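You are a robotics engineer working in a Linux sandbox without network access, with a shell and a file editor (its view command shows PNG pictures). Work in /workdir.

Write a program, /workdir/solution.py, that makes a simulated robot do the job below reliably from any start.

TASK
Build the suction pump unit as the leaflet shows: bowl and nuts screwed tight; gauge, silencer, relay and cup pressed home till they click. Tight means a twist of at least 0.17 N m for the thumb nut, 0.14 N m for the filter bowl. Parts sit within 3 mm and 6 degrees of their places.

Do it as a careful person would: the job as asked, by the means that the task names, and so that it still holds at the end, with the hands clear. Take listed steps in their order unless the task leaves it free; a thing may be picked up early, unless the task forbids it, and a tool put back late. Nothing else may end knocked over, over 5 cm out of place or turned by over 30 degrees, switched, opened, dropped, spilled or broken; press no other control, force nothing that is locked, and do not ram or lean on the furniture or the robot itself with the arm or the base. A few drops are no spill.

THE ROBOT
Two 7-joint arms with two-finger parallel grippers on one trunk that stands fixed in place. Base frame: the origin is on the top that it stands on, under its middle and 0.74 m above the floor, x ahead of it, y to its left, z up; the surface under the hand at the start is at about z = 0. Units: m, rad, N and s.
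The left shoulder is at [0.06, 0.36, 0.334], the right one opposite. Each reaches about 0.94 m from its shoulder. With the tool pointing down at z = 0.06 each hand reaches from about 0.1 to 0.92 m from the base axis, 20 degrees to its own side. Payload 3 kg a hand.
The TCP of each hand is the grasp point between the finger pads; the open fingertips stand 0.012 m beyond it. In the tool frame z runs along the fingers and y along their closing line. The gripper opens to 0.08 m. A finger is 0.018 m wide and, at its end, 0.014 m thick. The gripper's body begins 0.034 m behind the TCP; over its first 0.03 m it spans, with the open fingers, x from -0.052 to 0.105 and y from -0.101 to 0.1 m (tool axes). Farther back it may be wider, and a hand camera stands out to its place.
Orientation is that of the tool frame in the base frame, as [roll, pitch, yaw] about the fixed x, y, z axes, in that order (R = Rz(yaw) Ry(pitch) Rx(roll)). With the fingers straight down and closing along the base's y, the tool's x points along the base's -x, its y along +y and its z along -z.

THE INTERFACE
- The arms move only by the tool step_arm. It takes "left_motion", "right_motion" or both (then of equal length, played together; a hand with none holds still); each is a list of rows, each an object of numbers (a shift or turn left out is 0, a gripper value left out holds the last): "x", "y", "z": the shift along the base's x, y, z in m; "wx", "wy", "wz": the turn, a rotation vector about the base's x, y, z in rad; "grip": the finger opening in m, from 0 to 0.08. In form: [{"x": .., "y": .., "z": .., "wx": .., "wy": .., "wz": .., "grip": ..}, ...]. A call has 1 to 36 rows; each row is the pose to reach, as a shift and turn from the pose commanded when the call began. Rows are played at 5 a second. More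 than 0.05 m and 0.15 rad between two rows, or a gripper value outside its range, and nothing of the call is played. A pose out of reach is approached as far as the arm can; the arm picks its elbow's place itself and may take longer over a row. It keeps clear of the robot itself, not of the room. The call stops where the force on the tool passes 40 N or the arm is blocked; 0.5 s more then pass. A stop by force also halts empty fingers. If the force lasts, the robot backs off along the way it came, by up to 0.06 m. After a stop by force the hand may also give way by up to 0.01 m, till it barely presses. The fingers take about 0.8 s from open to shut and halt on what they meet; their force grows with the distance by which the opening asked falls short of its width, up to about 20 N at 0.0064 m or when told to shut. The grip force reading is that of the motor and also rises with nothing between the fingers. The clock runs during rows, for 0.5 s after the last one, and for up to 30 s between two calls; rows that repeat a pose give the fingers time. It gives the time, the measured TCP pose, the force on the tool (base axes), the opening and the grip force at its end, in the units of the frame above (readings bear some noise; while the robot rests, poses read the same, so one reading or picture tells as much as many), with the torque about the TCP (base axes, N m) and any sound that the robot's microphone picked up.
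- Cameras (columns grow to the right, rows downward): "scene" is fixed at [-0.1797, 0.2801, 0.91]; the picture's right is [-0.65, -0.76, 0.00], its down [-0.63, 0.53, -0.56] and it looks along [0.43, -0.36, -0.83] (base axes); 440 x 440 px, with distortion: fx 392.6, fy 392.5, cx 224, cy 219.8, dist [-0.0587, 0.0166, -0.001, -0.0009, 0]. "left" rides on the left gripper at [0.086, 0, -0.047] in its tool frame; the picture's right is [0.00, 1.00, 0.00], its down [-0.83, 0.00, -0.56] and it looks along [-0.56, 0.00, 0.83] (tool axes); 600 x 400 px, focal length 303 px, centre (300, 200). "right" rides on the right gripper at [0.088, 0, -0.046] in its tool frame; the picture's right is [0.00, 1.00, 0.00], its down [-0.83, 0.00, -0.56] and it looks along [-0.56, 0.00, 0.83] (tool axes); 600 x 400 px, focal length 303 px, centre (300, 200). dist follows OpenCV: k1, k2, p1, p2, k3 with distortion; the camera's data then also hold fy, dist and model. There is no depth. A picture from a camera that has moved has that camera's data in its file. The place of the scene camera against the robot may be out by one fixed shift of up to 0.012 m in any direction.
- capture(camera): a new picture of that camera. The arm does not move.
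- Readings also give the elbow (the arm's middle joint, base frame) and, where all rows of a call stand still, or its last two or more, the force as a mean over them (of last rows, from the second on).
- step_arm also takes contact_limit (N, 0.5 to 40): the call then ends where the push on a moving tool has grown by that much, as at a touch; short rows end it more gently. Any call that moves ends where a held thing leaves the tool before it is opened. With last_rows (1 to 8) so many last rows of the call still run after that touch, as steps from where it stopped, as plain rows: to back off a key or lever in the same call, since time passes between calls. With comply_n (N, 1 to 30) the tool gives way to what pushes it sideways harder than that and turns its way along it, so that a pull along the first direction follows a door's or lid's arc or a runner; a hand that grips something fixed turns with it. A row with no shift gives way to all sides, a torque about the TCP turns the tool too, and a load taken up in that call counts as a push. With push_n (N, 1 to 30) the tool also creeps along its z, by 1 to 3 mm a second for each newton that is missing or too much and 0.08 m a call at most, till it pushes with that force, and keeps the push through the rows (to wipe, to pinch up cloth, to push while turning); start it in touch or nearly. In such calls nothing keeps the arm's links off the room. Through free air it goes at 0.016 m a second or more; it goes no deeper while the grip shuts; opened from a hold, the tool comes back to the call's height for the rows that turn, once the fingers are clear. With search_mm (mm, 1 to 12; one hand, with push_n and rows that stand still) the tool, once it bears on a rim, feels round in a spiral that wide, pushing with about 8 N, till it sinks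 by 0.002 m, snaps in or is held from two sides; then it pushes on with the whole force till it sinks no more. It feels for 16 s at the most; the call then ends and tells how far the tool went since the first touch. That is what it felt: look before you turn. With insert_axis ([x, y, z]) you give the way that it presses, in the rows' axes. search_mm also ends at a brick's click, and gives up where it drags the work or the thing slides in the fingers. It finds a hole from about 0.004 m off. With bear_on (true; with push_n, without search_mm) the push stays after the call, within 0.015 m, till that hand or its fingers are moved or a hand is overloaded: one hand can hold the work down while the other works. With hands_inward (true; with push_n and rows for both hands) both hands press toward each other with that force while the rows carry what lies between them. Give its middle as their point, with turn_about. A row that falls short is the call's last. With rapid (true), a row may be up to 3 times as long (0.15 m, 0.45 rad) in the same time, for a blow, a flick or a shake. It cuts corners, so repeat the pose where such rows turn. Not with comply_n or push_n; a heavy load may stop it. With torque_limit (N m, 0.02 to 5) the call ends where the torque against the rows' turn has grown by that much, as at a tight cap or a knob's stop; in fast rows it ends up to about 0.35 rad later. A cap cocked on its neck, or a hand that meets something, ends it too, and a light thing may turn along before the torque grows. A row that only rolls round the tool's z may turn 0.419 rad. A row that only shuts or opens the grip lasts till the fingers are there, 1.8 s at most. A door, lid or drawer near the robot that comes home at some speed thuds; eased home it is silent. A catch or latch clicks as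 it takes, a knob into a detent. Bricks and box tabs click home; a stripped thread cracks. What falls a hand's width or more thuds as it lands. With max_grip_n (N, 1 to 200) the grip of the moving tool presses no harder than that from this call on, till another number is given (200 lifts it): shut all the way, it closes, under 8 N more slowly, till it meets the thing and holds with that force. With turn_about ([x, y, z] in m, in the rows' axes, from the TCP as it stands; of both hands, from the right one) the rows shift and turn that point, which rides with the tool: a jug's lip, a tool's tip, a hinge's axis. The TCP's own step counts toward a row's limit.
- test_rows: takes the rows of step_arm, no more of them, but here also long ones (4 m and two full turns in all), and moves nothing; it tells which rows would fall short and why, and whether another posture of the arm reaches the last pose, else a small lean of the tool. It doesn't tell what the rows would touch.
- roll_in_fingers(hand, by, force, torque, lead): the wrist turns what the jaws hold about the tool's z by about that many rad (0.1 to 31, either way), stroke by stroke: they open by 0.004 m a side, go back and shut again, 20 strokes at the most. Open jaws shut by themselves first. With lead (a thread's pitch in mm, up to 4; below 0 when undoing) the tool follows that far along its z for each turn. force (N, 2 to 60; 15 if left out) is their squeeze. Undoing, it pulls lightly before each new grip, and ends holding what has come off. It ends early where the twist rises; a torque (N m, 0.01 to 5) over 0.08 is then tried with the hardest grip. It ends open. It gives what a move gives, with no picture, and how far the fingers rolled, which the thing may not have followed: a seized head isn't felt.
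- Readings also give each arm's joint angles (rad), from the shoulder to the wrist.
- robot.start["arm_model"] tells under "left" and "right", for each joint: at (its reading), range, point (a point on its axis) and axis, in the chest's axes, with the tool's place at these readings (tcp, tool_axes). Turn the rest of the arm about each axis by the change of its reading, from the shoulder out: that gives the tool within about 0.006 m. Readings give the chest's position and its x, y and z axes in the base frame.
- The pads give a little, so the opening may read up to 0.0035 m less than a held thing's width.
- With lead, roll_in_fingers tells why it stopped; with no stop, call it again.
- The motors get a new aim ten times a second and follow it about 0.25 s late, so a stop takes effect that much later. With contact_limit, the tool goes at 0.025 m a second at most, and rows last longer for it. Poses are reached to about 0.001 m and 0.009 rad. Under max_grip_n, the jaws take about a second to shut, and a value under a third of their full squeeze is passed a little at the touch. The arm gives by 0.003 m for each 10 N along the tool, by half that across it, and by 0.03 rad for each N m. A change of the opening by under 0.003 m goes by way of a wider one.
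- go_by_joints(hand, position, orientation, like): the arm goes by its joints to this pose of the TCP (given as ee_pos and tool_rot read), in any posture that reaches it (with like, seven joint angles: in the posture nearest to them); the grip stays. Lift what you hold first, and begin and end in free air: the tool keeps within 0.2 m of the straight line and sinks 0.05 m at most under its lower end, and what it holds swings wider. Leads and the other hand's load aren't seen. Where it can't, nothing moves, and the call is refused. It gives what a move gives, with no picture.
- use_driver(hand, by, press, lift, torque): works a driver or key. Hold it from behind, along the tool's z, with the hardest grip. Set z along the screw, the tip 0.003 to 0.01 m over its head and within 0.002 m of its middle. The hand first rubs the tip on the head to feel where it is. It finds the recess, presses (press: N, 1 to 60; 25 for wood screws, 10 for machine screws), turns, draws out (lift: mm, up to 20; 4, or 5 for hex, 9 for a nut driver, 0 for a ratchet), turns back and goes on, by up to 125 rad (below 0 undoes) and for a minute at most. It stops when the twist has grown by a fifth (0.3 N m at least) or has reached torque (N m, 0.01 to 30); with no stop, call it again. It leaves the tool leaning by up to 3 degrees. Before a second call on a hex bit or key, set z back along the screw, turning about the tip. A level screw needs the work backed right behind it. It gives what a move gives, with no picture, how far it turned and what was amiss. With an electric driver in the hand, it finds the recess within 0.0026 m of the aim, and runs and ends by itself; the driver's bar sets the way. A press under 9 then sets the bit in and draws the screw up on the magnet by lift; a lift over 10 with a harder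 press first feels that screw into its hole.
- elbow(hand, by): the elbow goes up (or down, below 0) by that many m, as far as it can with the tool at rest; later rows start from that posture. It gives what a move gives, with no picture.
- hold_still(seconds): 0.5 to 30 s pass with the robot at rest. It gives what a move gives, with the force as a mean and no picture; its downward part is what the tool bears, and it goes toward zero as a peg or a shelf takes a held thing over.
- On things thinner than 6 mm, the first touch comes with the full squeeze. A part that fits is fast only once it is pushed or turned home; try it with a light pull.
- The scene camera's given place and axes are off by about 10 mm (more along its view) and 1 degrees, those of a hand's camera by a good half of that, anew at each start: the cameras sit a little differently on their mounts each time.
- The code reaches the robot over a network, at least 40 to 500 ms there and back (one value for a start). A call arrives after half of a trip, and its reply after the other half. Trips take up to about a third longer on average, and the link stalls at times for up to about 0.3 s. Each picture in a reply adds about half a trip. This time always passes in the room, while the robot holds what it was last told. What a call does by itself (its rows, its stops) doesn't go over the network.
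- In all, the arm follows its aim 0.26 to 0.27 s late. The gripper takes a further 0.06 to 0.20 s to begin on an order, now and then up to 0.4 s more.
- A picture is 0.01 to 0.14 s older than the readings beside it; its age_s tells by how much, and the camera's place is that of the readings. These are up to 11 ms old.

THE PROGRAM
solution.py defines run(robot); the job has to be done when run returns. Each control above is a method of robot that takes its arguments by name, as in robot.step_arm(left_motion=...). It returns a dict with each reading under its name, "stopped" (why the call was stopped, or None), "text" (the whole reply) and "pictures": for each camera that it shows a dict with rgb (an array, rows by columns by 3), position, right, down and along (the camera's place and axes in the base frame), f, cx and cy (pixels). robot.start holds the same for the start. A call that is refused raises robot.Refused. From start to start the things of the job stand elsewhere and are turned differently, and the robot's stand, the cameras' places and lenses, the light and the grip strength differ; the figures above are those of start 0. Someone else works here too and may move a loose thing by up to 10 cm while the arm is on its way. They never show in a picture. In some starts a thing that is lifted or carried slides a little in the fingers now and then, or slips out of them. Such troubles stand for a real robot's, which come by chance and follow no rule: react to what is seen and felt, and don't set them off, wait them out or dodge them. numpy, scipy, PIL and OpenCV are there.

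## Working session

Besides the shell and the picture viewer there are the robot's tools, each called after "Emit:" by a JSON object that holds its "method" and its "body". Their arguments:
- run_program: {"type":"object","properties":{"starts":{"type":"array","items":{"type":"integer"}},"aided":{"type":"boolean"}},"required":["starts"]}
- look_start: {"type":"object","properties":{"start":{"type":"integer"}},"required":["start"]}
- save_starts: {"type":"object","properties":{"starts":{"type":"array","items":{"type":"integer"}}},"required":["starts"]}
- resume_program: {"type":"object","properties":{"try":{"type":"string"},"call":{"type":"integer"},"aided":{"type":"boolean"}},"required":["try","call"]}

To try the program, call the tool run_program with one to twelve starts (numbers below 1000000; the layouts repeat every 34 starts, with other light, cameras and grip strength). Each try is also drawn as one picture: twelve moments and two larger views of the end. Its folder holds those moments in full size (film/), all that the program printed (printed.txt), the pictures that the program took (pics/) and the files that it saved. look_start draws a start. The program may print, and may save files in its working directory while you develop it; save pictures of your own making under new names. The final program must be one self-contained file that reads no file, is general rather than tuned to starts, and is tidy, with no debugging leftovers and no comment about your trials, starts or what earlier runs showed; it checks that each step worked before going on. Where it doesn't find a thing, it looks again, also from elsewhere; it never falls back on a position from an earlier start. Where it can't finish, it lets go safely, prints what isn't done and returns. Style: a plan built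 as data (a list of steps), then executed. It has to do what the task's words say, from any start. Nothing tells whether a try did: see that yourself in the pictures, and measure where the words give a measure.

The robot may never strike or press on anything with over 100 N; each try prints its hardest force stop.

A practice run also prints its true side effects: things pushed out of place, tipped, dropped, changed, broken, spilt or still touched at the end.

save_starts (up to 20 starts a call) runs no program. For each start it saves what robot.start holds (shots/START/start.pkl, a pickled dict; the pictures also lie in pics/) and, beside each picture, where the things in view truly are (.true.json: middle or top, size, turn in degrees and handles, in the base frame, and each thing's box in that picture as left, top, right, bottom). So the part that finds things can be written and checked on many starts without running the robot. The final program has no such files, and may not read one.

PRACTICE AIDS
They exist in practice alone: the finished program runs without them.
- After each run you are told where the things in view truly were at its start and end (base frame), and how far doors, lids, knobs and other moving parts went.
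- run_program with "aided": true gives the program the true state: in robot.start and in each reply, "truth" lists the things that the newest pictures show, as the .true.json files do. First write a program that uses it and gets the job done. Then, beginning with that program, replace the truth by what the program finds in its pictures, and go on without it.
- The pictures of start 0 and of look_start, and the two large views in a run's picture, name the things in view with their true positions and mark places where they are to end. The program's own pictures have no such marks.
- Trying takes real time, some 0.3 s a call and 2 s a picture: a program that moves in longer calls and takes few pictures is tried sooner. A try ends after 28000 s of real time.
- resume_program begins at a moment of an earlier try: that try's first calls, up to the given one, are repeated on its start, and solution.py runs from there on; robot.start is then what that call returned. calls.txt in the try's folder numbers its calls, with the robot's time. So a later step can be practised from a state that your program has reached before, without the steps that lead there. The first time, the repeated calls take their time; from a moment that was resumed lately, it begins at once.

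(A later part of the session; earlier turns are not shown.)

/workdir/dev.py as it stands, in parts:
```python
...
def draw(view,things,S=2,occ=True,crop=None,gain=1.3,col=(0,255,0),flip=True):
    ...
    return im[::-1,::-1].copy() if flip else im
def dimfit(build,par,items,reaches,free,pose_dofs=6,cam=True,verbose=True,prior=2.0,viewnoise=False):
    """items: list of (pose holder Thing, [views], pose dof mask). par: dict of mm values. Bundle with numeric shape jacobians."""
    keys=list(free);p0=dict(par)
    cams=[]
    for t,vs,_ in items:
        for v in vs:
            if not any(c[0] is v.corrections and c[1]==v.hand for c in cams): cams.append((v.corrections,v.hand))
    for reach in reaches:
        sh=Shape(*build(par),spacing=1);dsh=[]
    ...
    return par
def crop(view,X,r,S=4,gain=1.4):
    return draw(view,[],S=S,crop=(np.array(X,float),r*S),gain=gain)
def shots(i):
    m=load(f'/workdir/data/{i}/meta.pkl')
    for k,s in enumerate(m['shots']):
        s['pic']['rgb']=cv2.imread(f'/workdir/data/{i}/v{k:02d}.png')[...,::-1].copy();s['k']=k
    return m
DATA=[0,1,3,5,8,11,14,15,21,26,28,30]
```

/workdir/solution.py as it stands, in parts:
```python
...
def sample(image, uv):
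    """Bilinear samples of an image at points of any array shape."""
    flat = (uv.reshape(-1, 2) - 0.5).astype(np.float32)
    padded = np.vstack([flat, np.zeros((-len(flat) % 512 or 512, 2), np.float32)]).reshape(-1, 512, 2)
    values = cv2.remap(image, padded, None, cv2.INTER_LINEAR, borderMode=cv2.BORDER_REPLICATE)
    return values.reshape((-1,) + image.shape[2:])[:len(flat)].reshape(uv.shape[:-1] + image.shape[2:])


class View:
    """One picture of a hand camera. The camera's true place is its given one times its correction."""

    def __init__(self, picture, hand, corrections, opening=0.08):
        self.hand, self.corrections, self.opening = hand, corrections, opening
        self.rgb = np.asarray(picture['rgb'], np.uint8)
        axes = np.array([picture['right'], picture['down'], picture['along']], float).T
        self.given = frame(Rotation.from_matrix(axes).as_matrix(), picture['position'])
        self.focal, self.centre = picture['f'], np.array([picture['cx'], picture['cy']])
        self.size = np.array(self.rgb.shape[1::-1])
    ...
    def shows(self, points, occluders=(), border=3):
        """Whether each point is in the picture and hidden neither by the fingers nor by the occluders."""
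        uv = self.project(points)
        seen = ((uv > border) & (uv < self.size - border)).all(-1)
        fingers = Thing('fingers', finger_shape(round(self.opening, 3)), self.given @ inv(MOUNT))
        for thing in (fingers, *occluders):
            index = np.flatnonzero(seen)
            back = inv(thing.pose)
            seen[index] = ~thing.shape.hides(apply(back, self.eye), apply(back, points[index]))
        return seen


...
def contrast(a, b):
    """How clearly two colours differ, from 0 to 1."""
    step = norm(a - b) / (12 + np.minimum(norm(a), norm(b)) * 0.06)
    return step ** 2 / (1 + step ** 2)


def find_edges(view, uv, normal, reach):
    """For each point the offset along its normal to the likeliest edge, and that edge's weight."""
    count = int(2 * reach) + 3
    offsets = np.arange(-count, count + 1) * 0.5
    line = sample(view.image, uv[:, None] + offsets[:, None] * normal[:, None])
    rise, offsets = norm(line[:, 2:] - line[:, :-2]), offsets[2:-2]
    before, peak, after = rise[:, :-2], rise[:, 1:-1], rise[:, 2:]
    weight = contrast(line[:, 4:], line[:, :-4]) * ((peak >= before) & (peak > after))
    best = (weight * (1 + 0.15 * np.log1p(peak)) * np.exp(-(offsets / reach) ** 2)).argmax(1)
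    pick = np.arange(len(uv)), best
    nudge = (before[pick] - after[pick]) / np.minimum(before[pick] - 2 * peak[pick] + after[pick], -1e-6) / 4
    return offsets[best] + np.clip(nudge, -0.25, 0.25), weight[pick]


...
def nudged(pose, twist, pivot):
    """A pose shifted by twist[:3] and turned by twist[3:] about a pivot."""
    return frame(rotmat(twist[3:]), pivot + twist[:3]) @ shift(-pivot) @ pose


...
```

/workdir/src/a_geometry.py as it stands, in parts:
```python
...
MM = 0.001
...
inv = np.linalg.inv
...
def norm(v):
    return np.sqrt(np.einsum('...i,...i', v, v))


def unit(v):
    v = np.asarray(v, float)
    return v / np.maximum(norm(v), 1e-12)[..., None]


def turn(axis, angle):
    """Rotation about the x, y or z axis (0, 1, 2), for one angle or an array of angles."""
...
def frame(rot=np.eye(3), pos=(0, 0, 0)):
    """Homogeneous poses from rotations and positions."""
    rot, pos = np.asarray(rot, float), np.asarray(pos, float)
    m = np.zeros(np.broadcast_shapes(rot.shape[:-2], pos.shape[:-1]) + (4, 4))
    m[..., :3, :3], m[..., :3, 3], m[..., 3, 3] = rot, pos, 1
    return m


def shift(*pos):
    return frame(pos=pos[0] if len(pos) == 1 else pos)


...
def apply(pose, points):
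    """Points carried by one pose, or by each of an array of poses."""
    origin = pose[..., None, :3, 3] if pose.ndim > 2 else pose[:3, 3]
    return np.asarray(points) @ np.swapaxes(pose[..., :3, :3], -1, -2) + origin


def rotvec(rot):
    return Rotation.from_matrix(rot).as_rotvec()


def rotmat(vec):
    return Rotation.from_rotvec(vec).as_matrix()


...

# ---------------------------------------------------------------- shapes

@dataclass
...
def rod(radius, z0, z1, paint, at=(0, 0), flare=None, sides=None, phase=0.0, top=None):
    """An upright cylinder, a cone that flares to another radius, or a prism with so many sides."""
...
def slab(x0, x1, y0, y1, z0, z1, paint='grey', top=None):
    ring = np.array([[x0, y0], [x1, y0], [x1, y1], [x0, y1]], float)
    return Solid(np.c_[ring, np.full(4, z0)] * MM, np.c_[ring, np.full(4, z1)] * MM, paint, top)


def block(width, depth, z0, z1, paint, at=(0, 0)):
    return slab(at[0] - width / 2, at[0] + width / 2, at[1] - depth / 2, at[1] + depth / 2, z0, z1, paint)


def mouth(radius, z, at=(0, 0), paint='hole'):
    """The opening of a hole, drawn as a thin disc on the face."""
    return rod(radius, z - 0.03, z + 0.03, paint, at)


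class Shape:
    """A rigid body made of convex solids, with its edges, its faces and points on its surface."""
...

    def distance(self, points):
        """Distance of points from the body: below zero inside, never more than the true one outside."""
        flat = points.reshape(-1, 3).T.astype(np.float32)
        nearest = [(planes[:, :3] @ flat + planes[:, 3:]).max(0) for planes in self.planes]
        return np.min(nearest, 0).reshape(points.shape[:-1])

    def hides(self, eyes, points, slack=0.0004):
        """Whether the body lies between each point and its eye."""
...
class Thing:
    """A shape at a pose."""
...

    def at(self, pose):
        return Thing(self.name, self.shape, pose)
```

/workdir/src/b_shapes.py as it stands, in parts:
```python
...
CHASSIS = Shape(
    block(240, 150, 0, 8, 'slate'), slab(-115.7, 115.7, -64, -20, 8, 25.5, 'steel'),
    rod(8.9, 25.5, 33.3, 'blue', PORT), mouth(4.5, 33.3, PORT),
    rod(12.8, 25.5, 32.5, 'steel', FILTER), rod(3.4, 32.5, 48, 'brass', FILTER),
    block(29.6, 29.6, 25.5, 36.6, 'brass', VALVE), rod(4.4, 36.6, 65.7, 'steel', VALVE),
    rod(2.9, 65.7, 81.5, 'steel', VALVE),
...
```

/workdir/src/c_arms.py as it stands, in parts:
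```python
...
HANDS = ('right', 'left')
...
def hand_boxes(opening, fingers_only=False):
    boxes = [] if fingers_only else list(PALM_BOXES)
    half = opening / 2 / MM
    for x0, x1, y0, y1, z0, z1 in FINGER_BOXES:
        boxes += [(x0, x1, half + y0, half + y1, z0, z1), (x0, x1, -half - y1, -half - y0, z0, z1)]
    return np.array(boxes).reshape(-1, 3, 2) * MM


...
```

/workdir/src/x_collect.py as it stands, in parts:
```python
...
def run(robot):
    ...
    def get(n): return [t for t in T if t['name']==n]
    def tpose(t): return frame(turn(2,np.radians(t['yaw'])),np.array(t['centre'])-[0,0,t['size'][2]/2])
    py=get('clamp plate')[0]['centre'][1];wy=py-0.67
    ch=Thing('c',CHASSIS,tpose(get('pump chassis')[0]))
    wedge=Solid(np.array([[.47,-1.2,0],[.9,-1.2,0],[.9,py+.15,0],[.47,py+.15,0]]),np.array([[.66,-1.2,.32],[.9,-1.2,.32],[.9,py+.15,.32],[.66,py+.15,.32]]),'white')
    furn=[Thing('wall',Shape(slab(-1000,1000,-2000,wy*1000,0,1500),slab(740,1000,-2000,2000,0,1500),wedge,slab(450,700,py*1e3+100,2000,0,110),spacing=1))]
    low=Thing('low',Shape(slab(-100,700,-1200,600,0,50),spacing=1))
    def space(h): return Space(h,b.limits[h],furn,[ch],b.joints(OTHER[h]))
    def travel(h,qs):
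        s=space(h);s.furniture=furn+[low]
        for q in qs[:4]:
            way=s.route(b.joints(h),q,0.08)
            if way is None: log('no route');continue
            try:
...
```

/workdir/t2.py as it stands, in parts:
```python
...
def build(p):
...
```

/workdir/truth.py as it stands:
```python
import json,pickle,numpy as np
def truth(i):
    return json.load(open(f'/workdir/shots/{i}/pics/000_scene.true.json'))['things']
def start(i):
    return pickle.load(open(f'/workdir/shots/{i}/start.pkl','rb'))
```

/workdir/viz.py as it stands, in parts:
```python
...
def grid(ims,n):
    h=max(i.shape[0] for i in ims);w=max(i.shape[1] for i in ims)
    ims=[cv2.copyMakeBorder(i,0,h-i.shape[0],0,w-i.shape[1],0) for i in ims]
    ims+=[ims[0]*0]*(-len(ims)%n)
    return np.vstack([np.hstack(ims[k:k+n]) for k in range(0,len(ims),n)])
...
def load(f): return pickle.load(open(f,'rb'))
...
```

View /workdir/pics/a.png

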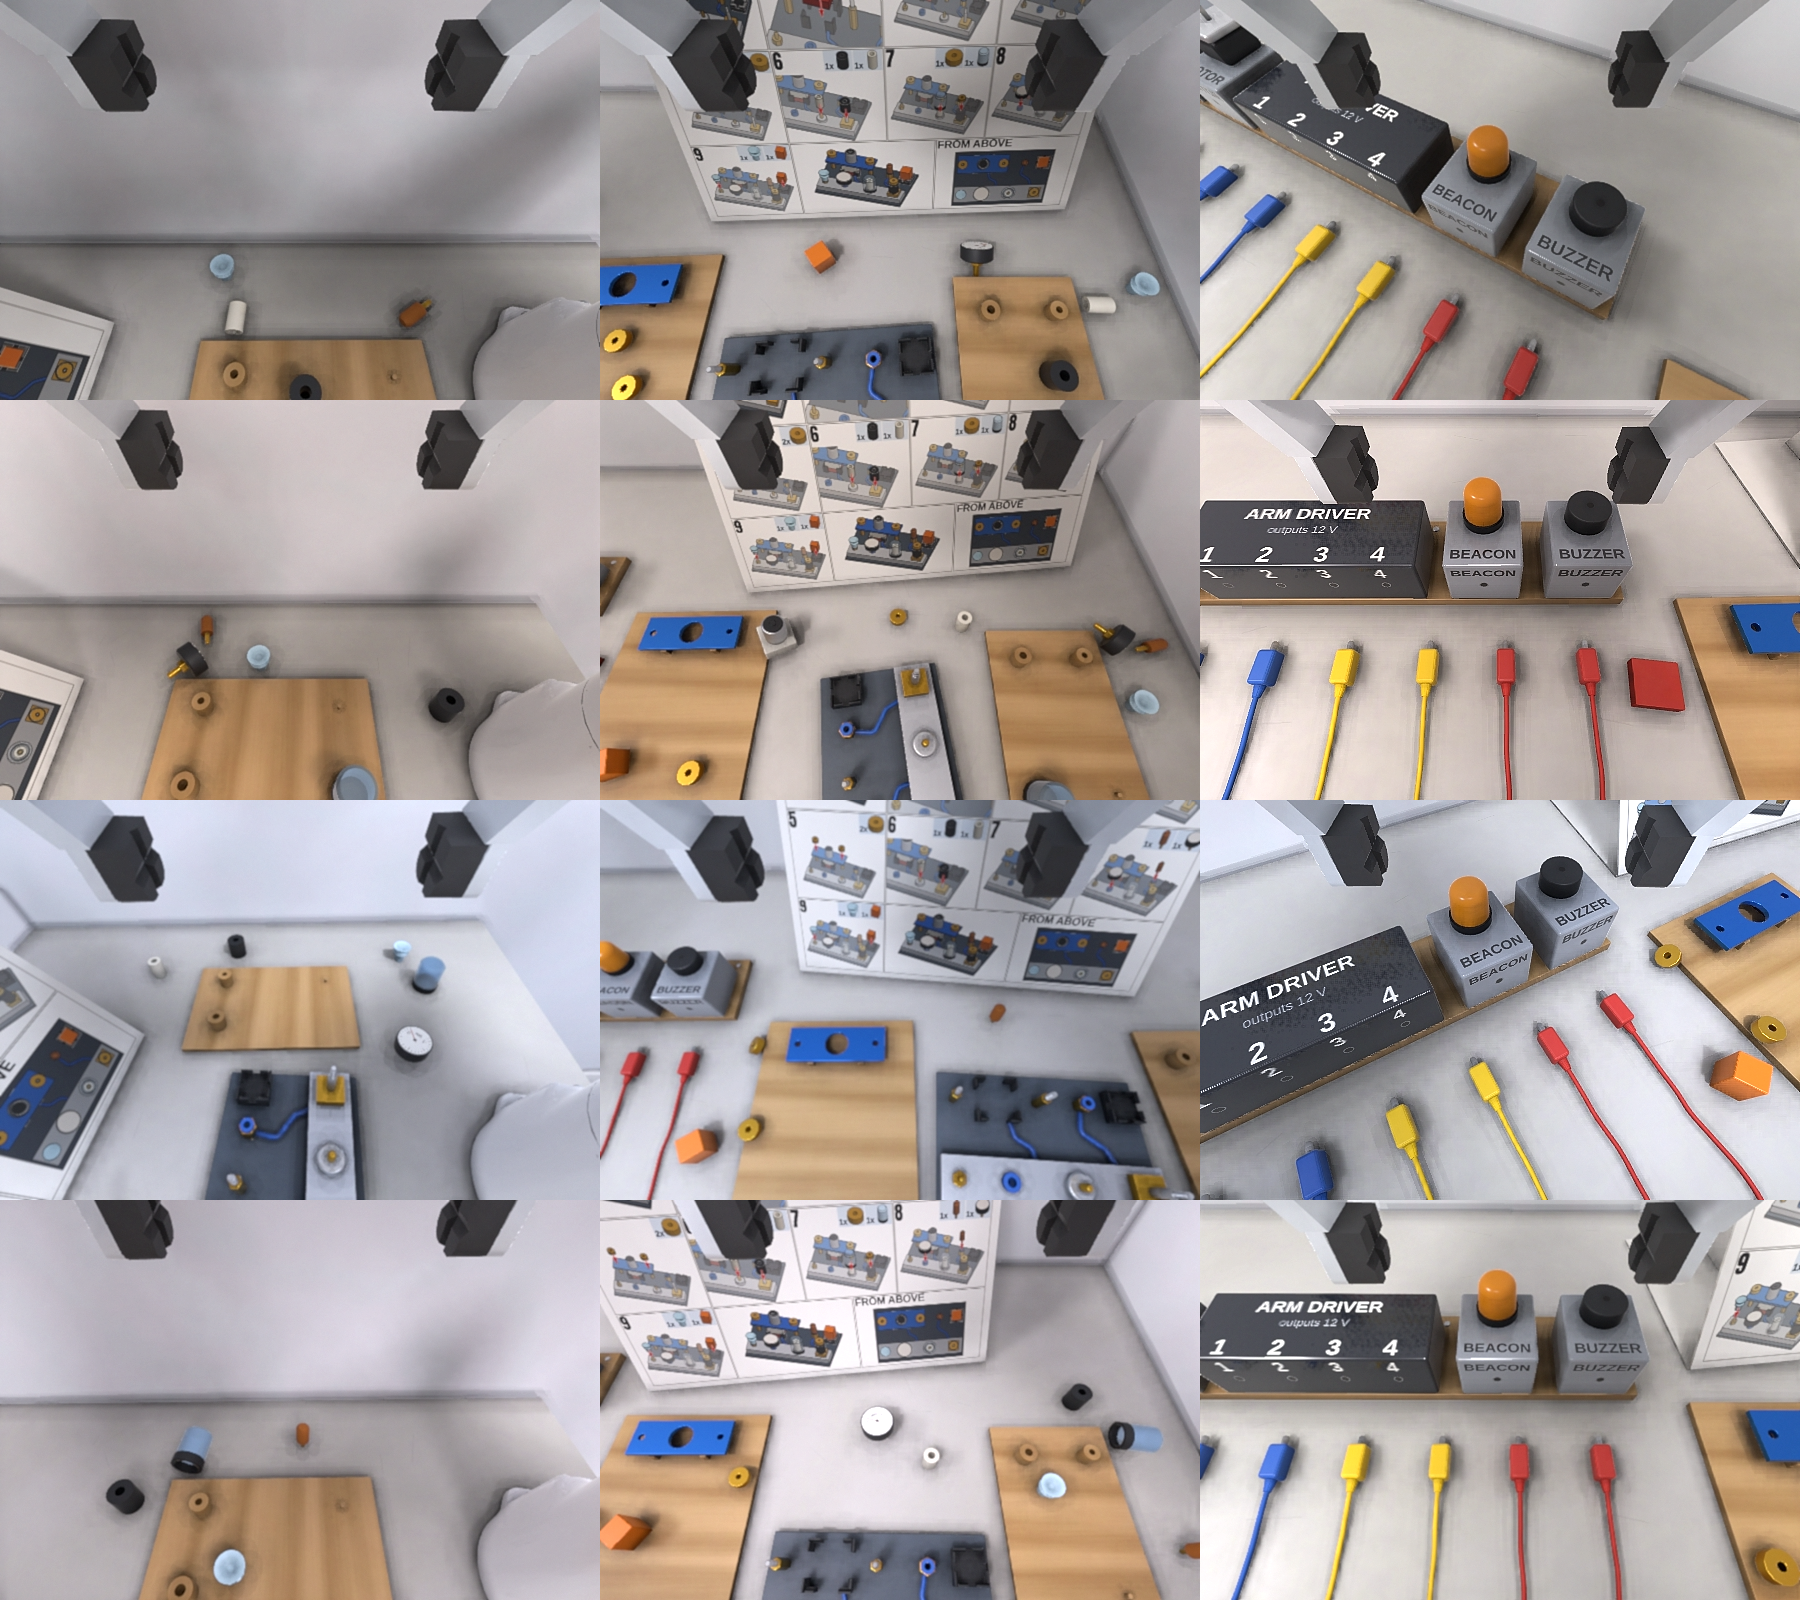

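```bash
cd /workdir; cat > src/d1_edges.py <<'EOF'
# ---------------------------------------------------------------- pictures

MOUNT = frame(np.array([[0, 1, 0], [-0.8266, 0, -0.563], [-0.563, 0, 0.8266]]).T, (0.087, 0, -0.0465))


def sample(image, uv):
    """Bilinear samples of an image at points of any array shape."""
    flat = (uv.reshape(-1, 2) - 0.5).astype(np.float32)
    padded = np.vstack([flat, np.zeros((-len(flat) % 512 or 512, 2), np.float32)]).reshape(-1, 512, 2)
    values = cv2.remap(image, padded, None, cv2.INTER_LINEAR, borderMode=cv2.BORDER_REPLICATE)
    return values.reshape((-1,) + image.shape[2:])[:len(flat)].reshape(uv.shape[:-1] + image.shape[2:])


@dataclass(eq=False)
class Camera:
    """What has been learnt about a hand camera: how far it sits off its given place, and its colour cast."""
    hand: str
    correction: np.ndarray = field(default_factory=frame)
    greys: list = field(default_factory=list)


class View:
    """One picture of a hand camera."""

    def __init__(self, picture, camera, opening=0.08):
        self.camera, self.rgb = camera, np.asarray(picture['rgb'], np.uint8)
        axes = np.array([picture['right'], picture['down'], picture['along']], float).T
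        self.given = frame(Rotation.from_matrix(axes).as_matrix(), picture['position'])
        self.focal, self.centre = picture['f'], np.array([picture['cx'], picture['cy']])
        self.size = np.array(self.rgb.shape[1::-1])
        self.fine = cv2.GaussianBlur(self.rgb.astype(np.uint16) * 256, (0, 0), 0.6)
        self.fingers = Thing('fingers', finger_shape(round(opening, 3)), self.given @ inv(MOUNT))

    @property
    def pose(self):
        return self.given @ self.camera.correction

    @property
    def eye(self):
        return self.pose[:3, 3]

    def project(self, points):
        local = (points - self.eye) @ self.pose[:3, :3]
        return local[..., :2] / np.maximum(local[..., 2:], 1e-4) * self.focal + self.centre

    def rays(self, uv):
        flat = (np.asarray(uv, float) - self.centre) / self.focal
        return unit(np.concatenate([flat, np.ones(flat.shape[:-1] + (1,))], -1)) @ self.pose[:3, :3].T

    def on_level(self, uv, z):
        rays = self.rays(uv)
        return self.eye + rays * ((z - self.eye[2]) / np.minimum(rays[..., 2:], -1e-3))

    def shows(self, points, occluders=(), border=3):
        """Whether each point is in the picture and hidden neither by the fingers nor by the occluders."""
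        uv = self.project(points)
        seen = ((uv > border) & (uv < self.size - border)).all(-1)
        for thing in (self.fingers, *occluders):
            index = np.flatnonzero(seen)
            if len(index):
                seen[index] = ~thing.hides(self.eye, points[index])
        return seen


@cache
def finger_shape(opening):
    boxes = hand_boxes(opening, fingers_only=True) / MM + [-1.5, 1.5]
    return Shape(*[slab(*box.ravel()) for box in boxes], spacing=1)


# ---------------------------------------------------------------- fitting shapes to edges

FREE, FLAT, FIXED = np.ones(6), np.array([1, 1, 0, 0, 0, 1]), np.zeros(6)


def outline(view, thing, occluders=(), pitch=3.0):
    """Points on the edges of a thing that the view shows, and the edges' directions, in the thing's frame."""
    shape = thing.shape
    index = shape.edges_from(apply(inv(thing.pose), view.eye))
    tail, head = shape.tail[index], shape.head[index]
    length = np.minimum(norm(view.project(apply(thing.pose, head)) - view.project(apply(thing.pose, tail))), 500)
    which, t = spread(length, int(length.sum() / pitch) + 1)
    points = tail[which] + t * (head - tail)[which]
    seen = view.shows(apply(thing.pose, points), (thing, *occluders))
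    return points[seen], unit(head - tail)[which][seen], index[which][seen]


def across(view, points, directions):
    """Pixel places of edge points, and the edges' normals there."""
    uv = view.project(points)
    tangent = unit(view.project(points + MM * directions) - uv)
    return uv, tangent[..., ::-1] * [-1, 1]


def contrast(a, b):
    """How clearly two colours differ, from 0 to 1."""
    step = norm(a - b) / (8 + np.minimum(norm(a), norm(b)) * 0.06)
    return step ** 2 / (1 + step ** 2)


def find_edges(view, uv, normal, reach):
    """For each point the offset along its normal to the likeliest edge, and that edge's weight."""
    count = int(2 * reach) + 3
    offsets = np.arange(-count, count + 1) * 0.5
    line = sample(view.fine, uv[:, None] + offsets[:, None] * normal[:, None]) / np.float32(256)
    rise, offsets = norm(line[:, 2:] - line[:, :-2]), offsets[2:-2]
    before, peak, after = rise[:, :-2], rise[:, 1:-1], rise[:, 2:]
    weight = contrast(line[:, 4:], line[:, :-4]) * ((peak >= before) & (peak > after))
    best = (weight * (1 + 0.15 * np.log1p(peak)) * np.exp(-(offsets / reach) ** 2)).argmax(1)
    pick = np.arange(len(uv)), best
    nudge = (before[pick] - after[pick]) / np.minimum(before[pick] - 2 * peak[pick] + after[pick], -1e-6) / 4
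    return offsets[best] + np.clip(nudge, -0.25, 0.25), weight[pick]


class Match:
    """Points on a thing's edges, each paired with the edge line that a picture shows near it."""

    def __init__(self, view, thing, reach, occluders=(), pitch=3.0):
        self.view, self.reach = view, reach
        self.points, directions, self.edges = outline(view, thing, occluders, pitch)
        uv, self.normal = across(view, apply(thing.pose, self.points), directions @ thing.pose[:3, :3].T)
        self.miss, self.weight = find_edges(view, uv, self.normal, reach)
        self.line = (uv * self.normal).sum(1) + self.miss

    def equations(self, pose):
        """The points at a pose, their pixel shifts per metre of motion, their misses and robust weights."""
        view, points = self.view, apply(pose, self.points)
        local = (points - view.eye) @ view.pose[:3, :3]
        lean = (self.normal * local[:, :2]).sum(1) / local[:, 2]
        slope = (np.c_[self.normal, -lean] * view.focal / local[:, 2:]) @ view.pose[:3, :3].T
        miss = self.line - (view.project(points) * self.normal).sum(1)
        return points, slope, miss, self.weight / (1 + (miss / (0.4 * self.reach)) ** 2)


def nudged(pose, twist, pivot):
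    """A pose shifted by twist[:3] and turned by twist[3:] about a pivot."""
    return frame(rotmat(twist[3:]), pivot + twist[:3]) @ shift(-pivot) @ pose


def solve(thing, matches, freedom=FREE, cameras=(), prior=None):
    """One Gauss-Newton step for a thing's pose, and for the corrections of the cameras named.

    A prior is a pose that the thing is believed to have, with the spread of each of its six coordinates.
    """
    size = 6 + 6 * len(cameras)
    stiffness, pull = np.diag([4e4] * 3 + [20.0] * 3 + [1e3] * (size - 6)), np.zeros(size)
    for match in matches:
        points, slope, miss, weight = match.equations(thing.pose)
        rows, view = np.zeros((len(miss), size)), match.view
        rows[:, :6] = np.c_[slope, np.cross(points - thing.centre, slope)] * freedom
        if view.camera in cameras:
            at, axes = 6 + 6 * cameras.index(view.camera), view.pose[:3, :3]
            rows[:, at:at + 6] = -np.c_[slope @ axes, np.cross(points - view.eye, slope) @ axes]
        stiffness += rows.T @ (rows * weight[:, None])
        pull += rows.T @ (weight * miss)
    if prior is not None:
        belief, firmness = thing.at(prior[0]), 9 * freedom / np.square(prior[1])
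        stiffness[:6, :6] += np.diag(firmness)
        pull[:6] += firmness * np.r_[belief.centre - thing.centre, rotvec(belief.pose[:3, :3] @ thing.pose[:3, :3].T)]
    step = np.linalg.solve(stiffness, pull).reshape(-1, 6)
    for camera, twist in zip(cameras, step[1:]):
        camera.correction = camera.correction @ frame(rotmat(twist[3:]), twist[:3])
    return thing.at(nudged(thing.pose, step[0], thing.centre))


def fit(thing, views, reaches=(4, 3, 2, 1.5), freedom=FREE, occluders=(), cameras=(), prior=None):
    """A thing moved so that its edges lie on those in the pictures."""
    for reach in reaches:
        matches = [Match(view, thing, reach, occluders) for view in views]
        for _ in range(2):
            thing = solve(thing, matches, freedom, cameras, prior)
    return thing


EOF
python3 - <<'EOF'
import re
s=open('src/a_geometry.py').read()
s=s.replace('''    def distance(self, points):
        """Distance of points from the body''','''    def edges_from(self, eye):
        """The edges that face an eye: sharp ones, and the outlines of round faces."""
        a, b = (((eye - self.tail) * face).sum(1) > 0 for face in (self.face_a, self.face_b))
        return np.flatnonzero(np.where(self.smooth, a != b, a | b))

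    def distance(self, points):
        """Distance of points from the body''')
s=s.replace('''    def at(self, pose):''','''    def hides(self, eyes, points):
        back = inv(self.pose)
        return self.shape.hides(apply(back, eyes), apply(back, points))

    def at(self, pose):''')
s=s.replace('''# ---------------------------------------------------------------- shapes
''','''def spread(weights, count):
    """Evenly spaced marks along pieces of these lengths: each mark's piece and its fraction of that piece."""
    ends = np.cumsum(weights)
    marks = (np.arange(count) + 0.5) * ends[-1] / count
    which = np.searchsorted(ends, marks)
    return which, (1 - (ends[which] - marks) / weights[which])[:, None]


# ---------------------------------------------------------------- shapes
''')
open('src/a_geometry.py','w').write(s)
s=open('dev.py').read()
a=s.index('def dimfit');b=s.index('def crop')
s=s[:a]+'''def dimfit(build,par,items,reaches,free,prior=2.0,verbose=True):
    """items: list of [Thing, views, dof mask, occluders]"""
    keys=list(free)
    for reach in reaches:
        sh=Shape(*build(par),spacing=1);dsh=[]
        for k in keys:
            e=.01;s=Shape(*build({**par,k:par[k]+e}),spacing=1)
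            if len(s.tail)!=len(sh.tail): e=-.01;s=Shape(*build({**par,k:par[k]+e}),spacing=1)
            dsh.append(((s.tail-sh.tail)/e,(s.head-sh.head)/e))
        N=len(keys)+6*len(items);H=np.zeros((N,N));g=np.zeros(N);E=[]
        for i,(t,vs,mask,occ) in enumerate(items):
            t.shape=sh
            for v in vs:
                m=Match(v,t,reach,occ,2);e=m.edges
                if len(e)<10: continue
                X,sl,miss,w=m.equations(t.pose)
                J=np.zeros((len(X),N));f=(norm(m.points-sh.tail[e])/norm(sh.head-sh.tail)[e])[:,None]
                for j,(a,b) in enumerate(dsh): J[:,j]=(((a[e]*(1-f)+b[e]*f)@t.pose[:3,:3].T)*sl).sum(1)
                o=len(keys)+6*i;J[:,o:o+6]=np.c_[sl,np.cross(X-t.centre,sl)]*mask
                H+=J.T@(J*w[:,None]);g+=J.T@(w*miss);E.append(np.sqrt((w*miss**2).sum()/(w.sum()+1e-9)))
        x=np.linalg.solve(H+np.diag(np.r_[np.full(len(keys),1/prior**2),np.tile([1e4]*3+[5]*3,len(items))]),g)
        for j,k in enumerate(keys): par[k]+=x[j]
        for i,(t,*_) in enumerate(items): t.pose=nudged(t.pose,x[len(keys)+6*i:][:6],t.centre)
    if verbose: print('rms',np.round(np.mean(E),2),{k:round(float(par[k]),2) for k in keys})
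    return par
'''+s[b:]
s+='''def tpose(t): return frame(turn(2,np.radians(t['yaw'])),np.array(t['centre'])-[0,0,t['size'][2]/2])
def views(i,cal=True):
    m=shots(i);C={h:Camera(h) for h in HANDS}
    if cal:
        for h in HANDS: C[h].correction=load('/workdir/data/cal.pkl')[i][h]
    V=[]
    for s in m['shots']:
        v=View(s['pic'],C[s['cam']]);v.tag=s['tag'];v.k=s['k'];v.truth=s['truth'];v.state=s['state'];V.append(v)
    T={}
    for t in m['things']: T.setdefault(t['name'],[]).append(t)
    return V,C,T
'''
open('dev.py','w').write(s)
EOF
cat > t6.py <<'EOF'
from dev import *
out={}
for i in DATA:
    V,C,T=views(i,False);ch=Thing('c',CHASSIS,tpose(T['pump chassis'][0]));t0=time.time()
    VC=[v for v in V if v.tag=='chassis'];ms=[]
    for v in VC:
        best=None
        for d in product((-.008,0,.008),repeat=2):
            t=ch.at(shift(*d,0)@ch.pose);m=Match(v,t,6,pitch=6)
            for _ in range(3): t=solve(t,[m])
            m=Match(v,t,3,pitch=6);s=(m.weight*np.exp(-m.miss**2/2)).mean()
            if best is None or s>best[0]: best=(s,t)
        t=fit(best[1],[v],(6,5,4,3,2,2));ms.append(Match(v,t,2))
    cams=list(C.values());t=ch
    for r in (50,50,20,10,5,2):
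        for m in ms: m.reach=r
        t=solve(t,ms,FLAT,cams)
    t=fit(t,VC,(3,2,2,1.5),FLAT,cameras=cams)
    q=[(m.weight*np.exp(-m.miss**2/2)).mean() for m in [Match(v,t,2) for v in VC]]
    print(i,np.round(q,2),(t.pose-ch.pose)[:2,3]*1e3,[(C[h].correction[:3,3]*1e3).round(1) for h in HANDS],'%.1f'%(time.time()-t0))
    out[i]={h:C[h].correction for h in HANDS};out[i]['chassis']=t.pose
pickle.dump(out,open('data/cal.pkl','wb'))
EOF
python3 t6.py
```

```text
0 [0.63 0.53 0.65 0.48 0.64 0.65 0.56 0.66] [1.416 0.266] [array([-3.8,  9.4, 10. ]), array([-3.9,  1.6, -5.9])] 1.4
1 [0.64 0.59 0.6  0.57 0.58 0.7  0.72 0.55] [-0.757 -0.403] [array([ 0.8, -2.7, -3.6]), array([-1.4,  1.6, -5.7])] 1.4
3 [0.68 0.62 0.48 0.45 0.7  0.59 0.62 0.7 ] [-0.618  1.049] [array([-2.8,  2.8,  3.5]), array([ 1.6, -3. , -2.2])] 1.4
5 [0.59 0.46 0.59 0.48 0.69 0.53 0.62 0.51] [ 0.503 -0.368] [array([ 0.6, -7.8,  8.7]), array([ 2.7, -3.8, -1.8])] 1.4
8 [0.69 0.53 0.71 0.47 0.67 0.52 0.67 0.55] [1.532 0.473] [array([-0.2,  7.5, -2.8]), array([-4.2,  0.4, -8.8])] 1.4
11 [0.63 0.67 0.57 0.58 0.55 0.5  0.54 0.49] [-0.783  0.292] [array([-1.8, -0.2,  1.3]), array([-1.8, -3.8,  0.9])] 1.4
14 [0.65 0.5  0.65 0.51 0.65 0.65 0.54 0.52] [0.429 0.799] [array([-0.9,  1. , -0.4]), array([7.8, 1.1, 3.5])] 1.4
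15 [0.6  0.64 0.71 0.59 0.68 0.59 0.64] [-1.028  0.521] [array([ 6.6, -1.9, -2.1]), array([-0. ,  3.4, -8.1])] 1.2
21 [0.66 0.54 0.64 0.53 0.6  0.46 0.51 0.52] [1.431 0.481] [array([ 2.8, -0.5, -8.9]), array([ 4.3,  0.8, 12. ])] 1.4
26 [0.61 0.59 0.66 0.71 0.66 0.66 0.58 0.65] [-1.197  0.664] [array([-2.3,  5.3,  8.4]), array([-2.4,  2. ,  6.6])] 1.4
28 [0.67 0.5  0.68 0.51 0.66 0.64 0.5  0.5 ] [0.301 1.154] [array([-3.2,  3.2,  5.1]), array([3. , 0.1, 3.7])] 1.4
30 [0.65 0.6  0.62 0.56 0.66 0.64 0.65 0.64] [0.019 0.999] [array([ 4. ,  0.9, -2.5]), array([ 1.5,  6. , -5.7])] 1.4
```

```bash
cd /workdir; cat > t7.py <<'EOF'
from dev import *
cal=load('data/cal.pkl')
for i in DATA:
    V,C,T=views(i);P=tpose(T['pump chassis'][0]);r=[]
    for h in HANDS:
        VC=[v for v in V if v.tag=='chassis' and v.camera is C[h]]
        t=fit(Thing('c',CHASSIS,cal[i]['chassis']),VC,(2,2,1.5,1.5,1.5),FLAT,cameras=[C[h]])
        r.append(((t.pose-P)[:3,3]*1e3).round(1))
        for v in VC[:4]:
            u=fit(t,[v],(2,1.5,1.5),FLAT);r.append(((u.pose-t.pose)[:2,3]*1e3).round(1))
    print(i,T['pump chassis'][0]['yaw'],*r)
EOF
python3 t7.py
```

```text
0 -86.0 [1.4 0.5 0. ] [-0.1  0.2] [ 0.1 -0.2] [ 0.1 -0.3] [0.  0.1] [ 1.5 -0.1  0. ] [-0.  -0.1] [ 0.  -0.2] [-0.3  0.1] [0.1 0.1]
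1 8.0 [-0.4 -0.5  0. ] [-0.1  0.1] [-0. -0.] [ 0.1 -0.2] [-0.  0.] [-1.  -0.3  0. ] [-0.1  0.2] [ 0. -0.] [0.1 0. ] [-0.1 -0.2]
3 -94.0 [-0.8  0.9  0. ] [0.1 0. ] [-0.1 -0.3] [-0.1  0.1] [-0.1 -0.1] [-0.5  1.2  0. ] [0.  0.1] [0.2 0.1] [-0.2 -0.4] [-0.1 -0.1]
5 -91.0 [ 1.  -0.2  0. ] [-0.2  0.1] [ 0.1 -0.1] [ 0.1 -0.2] [-0.1  0.1] [ 0.3 -0.4  0. ] [-0.  -0.1] [-0.   0.1] [-0.  0.] [-0.  -0.1]
8 -93.0 [1.8 1.  0. ] [-0.1  0.1] [ 0.1 -0.2] [ 0.  -0.1] [0.2 0.1] [ 1.4 -0.   0. ] [-0.1  0.1] [-0.3  0. ] [0.1 0. ] [ 0.  -0.7]
11 175.0 [-0.9  0.1  0. ] [-0.3  0.2] [ 0. -0.] [ 0.2 -0.2] [-0.  -0.2] [-0.5  0.6  0. ] [0.1 0. ] [0.1 0.2] [ 0.2 -0.1] [-0.1  0. ]
14 -90.0 [0.4 1.  0. ] [0.  0.1] [-0.1 -0.1] [-0.1 -0.1] [0.1 0. ] [0.5 0.6 0. ] [ 0.  -0.2] [-0.1  0.1] [0.2 0.1] [-0.1  0.1]
15 -90.0 [-1.   0.4  0. ] [-0.5 -0.3] [0.1 0.2] [0.1 0.2] [-0.  -0.1] [-1.   0.9  0. ] [0.1 0.1] [-0.  -0.2] [-0.1  0.1]
21 -90.0 [1.4 0.9 0. ] [-0.   0.2] [-0.1 -0.2] [-0.1 -0.1] [0.1 0.1] [ 1.4 -0.   0. ] [0.  0.1] [ 0.1 -0. ] [-0.1 -0.3] [-0.1  0. ]
26 166.0 [-1.4  0.6  0. ] [-0.3  0. ] [ 0.1 -0.4] [-0.  -0.1] [0.1 0.3] [-1.   0.8  0. ] [0.1 0.1] [-0.1 -0.1] [-0.1 -0.1] [0.1 0. ]
28 -90.0 [0.2 1.1 0. ] [-0.   0.2] [-0.1 -0.2] [-0.1 -0.2] [0.2 0.1] [0.5 1.3 0. ] [ 0.1 -0.1] [-0.1 -0.1] [0.3 0.1] [-0.   0.1]
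30 -150.0 [-0.4  0.9  0. ] [0.  0.1] [-0.1 -0.1] [ 0.2 -0.1] [ 0.2 -0.2] [0.2 1.1 0. ] [-0.  0.] [0.1 0.1] [ 0. -0.] [-0.1 -0.1]
```

```bash
cd /workdir; cat > t7.py <<'EOF'
from dev import *
cal=load('data/cal.pkl')
for i in DATA:
    V,C,T=views(i);P=tpose(T['pump chassis'][0]);r=[]
    for h in HANDS:
        VC=[v for v in V if v.tag=='chassis' and v.camera is C[h]];c0=C[h].correction
        t=fit(Thing('c',CHASSIS,cal[i]['chassis']),VC,(2,2,1.5,1.5,1.5,1.5,1.5),FREE,cameras=[C[h]])
        r+=[((t.pose-P)[:3,3]*1e3).round(1),(t.pose[:2,2]*1e3).round(1),((C[h].correction-c0)[:3,3]*1e3).round(1),'|']
    print(i,*r,V[5].state['chest axes'][2],V[5].state['chest position'])
EOF
python3 t7.py
```

```text
0 [ 1.3  0.4 -0.5] [-4.7  0.5] [ 0.3 -0.8  0.3] | [ 1.6 -0.2  0.2] [-3.2  2.4] [ 0.5 -0.4  0.1] | [0.0, 0.0, 1.0] [0.0, -0.0001, 0.334]
1 [-0.5 -0.4 -0.2] [ 1.7 -7.1] [-1.3 -0.5  0.1] | [-1.  -0.2  0.5] [ 0.5 -3.1] [-0.1  0.4 -0.3] | [0.0, 0.0, 1.0] [0.0002, 0.0001, 0.3342]
3 [-1.   0.8 -0.6] [-0.9 -3. ] [-0.7 -0.2  0.6] | [0.1 1.8 2.9] [-4.3  1.6] [ 0.6  2.  -2.5] | [0.0, 0.0, 1.0] [-0.0001, 0.0001, 0.3341]
5 [ 0.9 -0.3 -0.5] [-6.3 -0.7] [ 0.4 -0.8  0.1] | [ 0.4 -0.4  0.4] [-2.  1.] [ 0.4  0.2 -0.3] | [0.0, 0.0, 1.0] [-0.0003, 0.0001, 0.3338]
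8 [ 1.7  1.  -0.4] [-3.   0.5] [ 0.7 -0.1  0.1] | [1.4 0.1 0.6] [-3.9 -0. ] [-0.5  0.2 -0.4] | [0.0, 0.0, 1.0] [0.0, -0.0001, 0.3338]
11 [-1.1  0.1 -0.9] [0.2 2.5] [1.2 0.  0.7] | [-0.3  0.5  0.9] [0.8 5.3] [ 1.7  0.2 -0.7] | [0.0, 0.0, 1.0] [0.0, 0.0001, 0.334]
14 [ 0.3  1.1 -0.4] [-3.3 -0.3] [-0.  -0.3  0.3] | [0.9 0.6 0.8] [-5.6  3.2] [ 1.2  0.7 -0.3] | [0.0, 0.0, 1.0] [-0.0, -0.0, 0.3341]
15 [-1.3  0.5 -1. ] [-5.2  0. ] [ 0.1 -0.8  0.9] | [ -1.9  -8.9 -15.8] [-79.6  26.4] [19.2 -8.  16.6] | [0.0, 0.0, 1.0] [-0.0002, 0.0001, 0.3338]
21 [ 1.2  1.1 -0.7] [-2.4 -0.6] [ 0.2 -0.1  0.6] | [ 1.5 -0.2 -0.4] [-5.2 -0.9] [ 0.5 -0.2  0.9] | [0.0, 0.0, 1.0] [-0.0002, -0.0001, 0.334]
26 [-1.8  0.5 -0.7] [ 5.4 -4.2] [-1.9 -0.6  0.8] | [-0.9  0.8  0.6] [-0.   4.5] [ 0.7  0.3 -0.6] | [0.0, 0.0, 1.0] [-0.0, 0.0001, 0.3339]
28 [ 0.   1.1 -0.7] [-4.8 -1.8] [-0.4 -0.9  0.5] | [1.  1.2 0.9] [-9.8  3.1] [ 1.2  0.7 -0.6] | [0.0, 0.0, 1.0] [0.0, 0.0003, 0.334]
30 [-0.5  0.8 -0.3] [-0.3  1.4] [ 0.6 -0.1  0.3] | [0.2 1.1 0.4] [-1.4  3.3] [ 0.3 -0.1 -0.3] | [0.0, 0.0, 1.0] [-0.0001, 0.0001, 0.3341]
```

```bash
cd /workdir; cat > t8.py <<'EOF'
from dev import *
B={
'rubber pad':(lambda g:[block(g.w,g.w,0,12,'red')],dict(w=40)),
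'vacuum pump':(lambda g:[block(g.w,g.w,0,g.z0,'grey'),rod(g.r,g.z0,g.z1,'steel'),rod(g.r2,g.z1,g.z2,'dark'),rod(g.r3,g.z2,g.z3,'dark')],dict(w=40,z0=21,r=14,z1=54,r2=12,z2=57,r3=4,z3=60)),
'clamp plate':(lambda g:[block(g.l,g.w,0,5,'blue'),mouth(g.r,5,paint='any'),mouth(g.r2,5,(g.x,0),'any'),mouth(g.r2,5,(-g.x,0),'any')],dict(l=124,w=46,r=15,r2=4,x=50)),
'thumb nut':(lambda g:[rod(g.r0,0,g.z0,'brass'),rod(g.r,g.z0,13,'brass'),mouth(g.h,13),mouth(g.h,0)],dict(r0=6,z0=4,r=11.8,h=3.3)),
'valve coil':(lambda g:[rod(g.r,0,g.z,'dark'),mouth(g.h,g.z),mouth(g.h,0)],dict(r=14,h=5,z=30)),
'filter element':(lambda g:[rod(g.r,0,g.z,'cream'),mouth(g.h,g.z),mouth(g.h,0)],dict(r=9.5,h=4.3,z=30)),
'filter bowl':(lambda g:[rod(g.r0,0,g.z0,'dark'),rod(g.r,g.z0,g.z1,'glass'),rod(g.r,g.z1,g.z2,'glass',flare=g.r2),mouth(g.h,0)],dict(r0=17.7,z0=9,r=16.3,z1=45,z2=48,r2=13.5,h=14)),
'vacuum gauge':(lambda g:[rod(g.r0,0,g.z0,'brass'),rod(g.r1,g.z0,g.z1,'brass'),rod(g.r,g.z1,g.z2,'dark'),mouth(g.h,g.z2,paint='dial')],dict(r0=4,z0=18,r1=7.3,z1=24,r=21,z2=41,h=19.3)),
'bronze silencer':(lambda g:[rod(g.r0,0,g.z0,'brass'),rod(g.r,g.z0,g.z1,'bronze'),rod(g.r,g.z1,g.z2,'bronze',flare=g.r2)],dict(r0=3,z0=16,r=8,z1=40,z2=44,r2=5)),
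'relay':(lambda g:[block(g.w,g.w,0,g.z,'orange')],dict(w=26,z=32)),
'suction cup':(lambda g:[rod(g.r0,0,g.z0,'sky'),rod(g.r0,g.z0,g.z1,'sky',flare=g.r1),rod(g.r1,g.z1,g.z2,'sky',flare=g.r2),rod(g.r2,g.z2,g.z3,'sky',flare=g.r3)],dict(r0=6.5,z0=12,z1=16,r1=10.5,z2=20,r2=7,z3=28,r3=13)),
}
def bld(n): return lambda p:B[n][0](type('g',(),p))
if __name__=='__main__':
    D={i:views(i) for i in DATA};out={}
    for n,(f,par) in B.items():
        items=[];key=[]
        for i,(V,C,T) in D.items():
            for j,t in enumerate(T.get(n,[])):
                if t['tilt']>3: continue
                th=Thing(n,Shape(*bld(n)(par),spacing=1),tpose(t))
                vs=[v for v in V if v.tag=='close '+n and norm(v.project(th.centre)-v.centre)<60]
                if len(vs)<2: continue
                items.append([fit(th,vs,(4,3,2),FLAT),vs,FLAT,()]);key.append((i,j,t))
        print(n,len(items),end=' ')
        dimfit(bld(n),par,items,(3,2.5,2,2,1.5,1.5,1.5),list(par),prior=.5)
        out[n]=[(i,j,it[0].pose,[v.k for v in it[1]]) for (i,j,t),it in zip(key,items)]
    pickle.dump((out,{n:B[n][1] for n in B}),open('data/upright.pkl','wb'))
EOF
python3 t8.py
```

```text
rubber pad 8 rms 0.36 {'w': 39.45}
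vacuum pump 9 rms 0.51 {'w': 39.78, 'z0': 21.33, 'r': 13.87, 'z1': 53.95, 'r2': 11.78, 'z2': 56.56, 'r3': 3.4, 'z3': 59.34}
clamp plate 12 rms 0.47 {'l': 123.72, 'w': 45.45, 'r': 15.06, 'r2': 4.11, 'x': 50.02}
thumb nut 31 rms 0.44 {'r0': 6.0, 'z0': 3.98, 'r': 11.62, 'h': 3.26}
valve coil 11 rms 0.32 {'r': 13.85, 'h': 4.94, 'z': 29.95}
filter element 11 rms 0.4 {'r': 9.39, 'h': 4.48, 'z': 30.1}
filter bowl 9 rms 0.42 {'r0': 17.78, 'z0': 10.96, 'r': 17.52, 'z1': 43.86, 'z2': 47.88, 'r2': 14.25, 'h': 14.0}
vacuum gauge 9 rms 0.36 {'r0': 3.27, 'z0': 18.0, 'r1': 7.3, 'z1': 24.44, 'r': 20.74, 'z2': 40.68, 'h': 19.1}
bronze silencer 7 rms 0.38 {'r0': 2.19, 'z0': 16.22, 'r': 7.87, 'z1': 39.8, 'z2': 44.1, 'r2': 5.1}
relay 10 rms 0.43 {'w': 25.21, 'z': 31.45}
suction cup 11 rms 0.35 {'r0': 7.34, 'z0': 12.38, 'z1': 16.9, 'r1': 11.89, 'z2': 20.07, 'r2': 6.66, 'z3': 28.12, 'r3': 13.54}
```

```bash
cd /workdir; cat > t9.py <<'EOF'
from t8 import *
out,P=load('data/upright.pkl');D={i:views(i) for i in DATA}
ims=[]
for n in ['vacuum pump','filter bowl','suction cup','thumb nut','vacuum gauge','bronze silencer']:
    for i,j,pose,ks in out[n][1::3][:3]:
        t=Thing(n,Shape(*bld(n)(P[n]),spacing=1),pose);v=D[i][0][ks[0]]
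        ims.append(draw(v,[t],S=3,crop=(t.centre,160)))
cv2.imwrite('pics/a.png',grid(ims,6))
EOF
python3 t9.py
```

```text
(no output)
```

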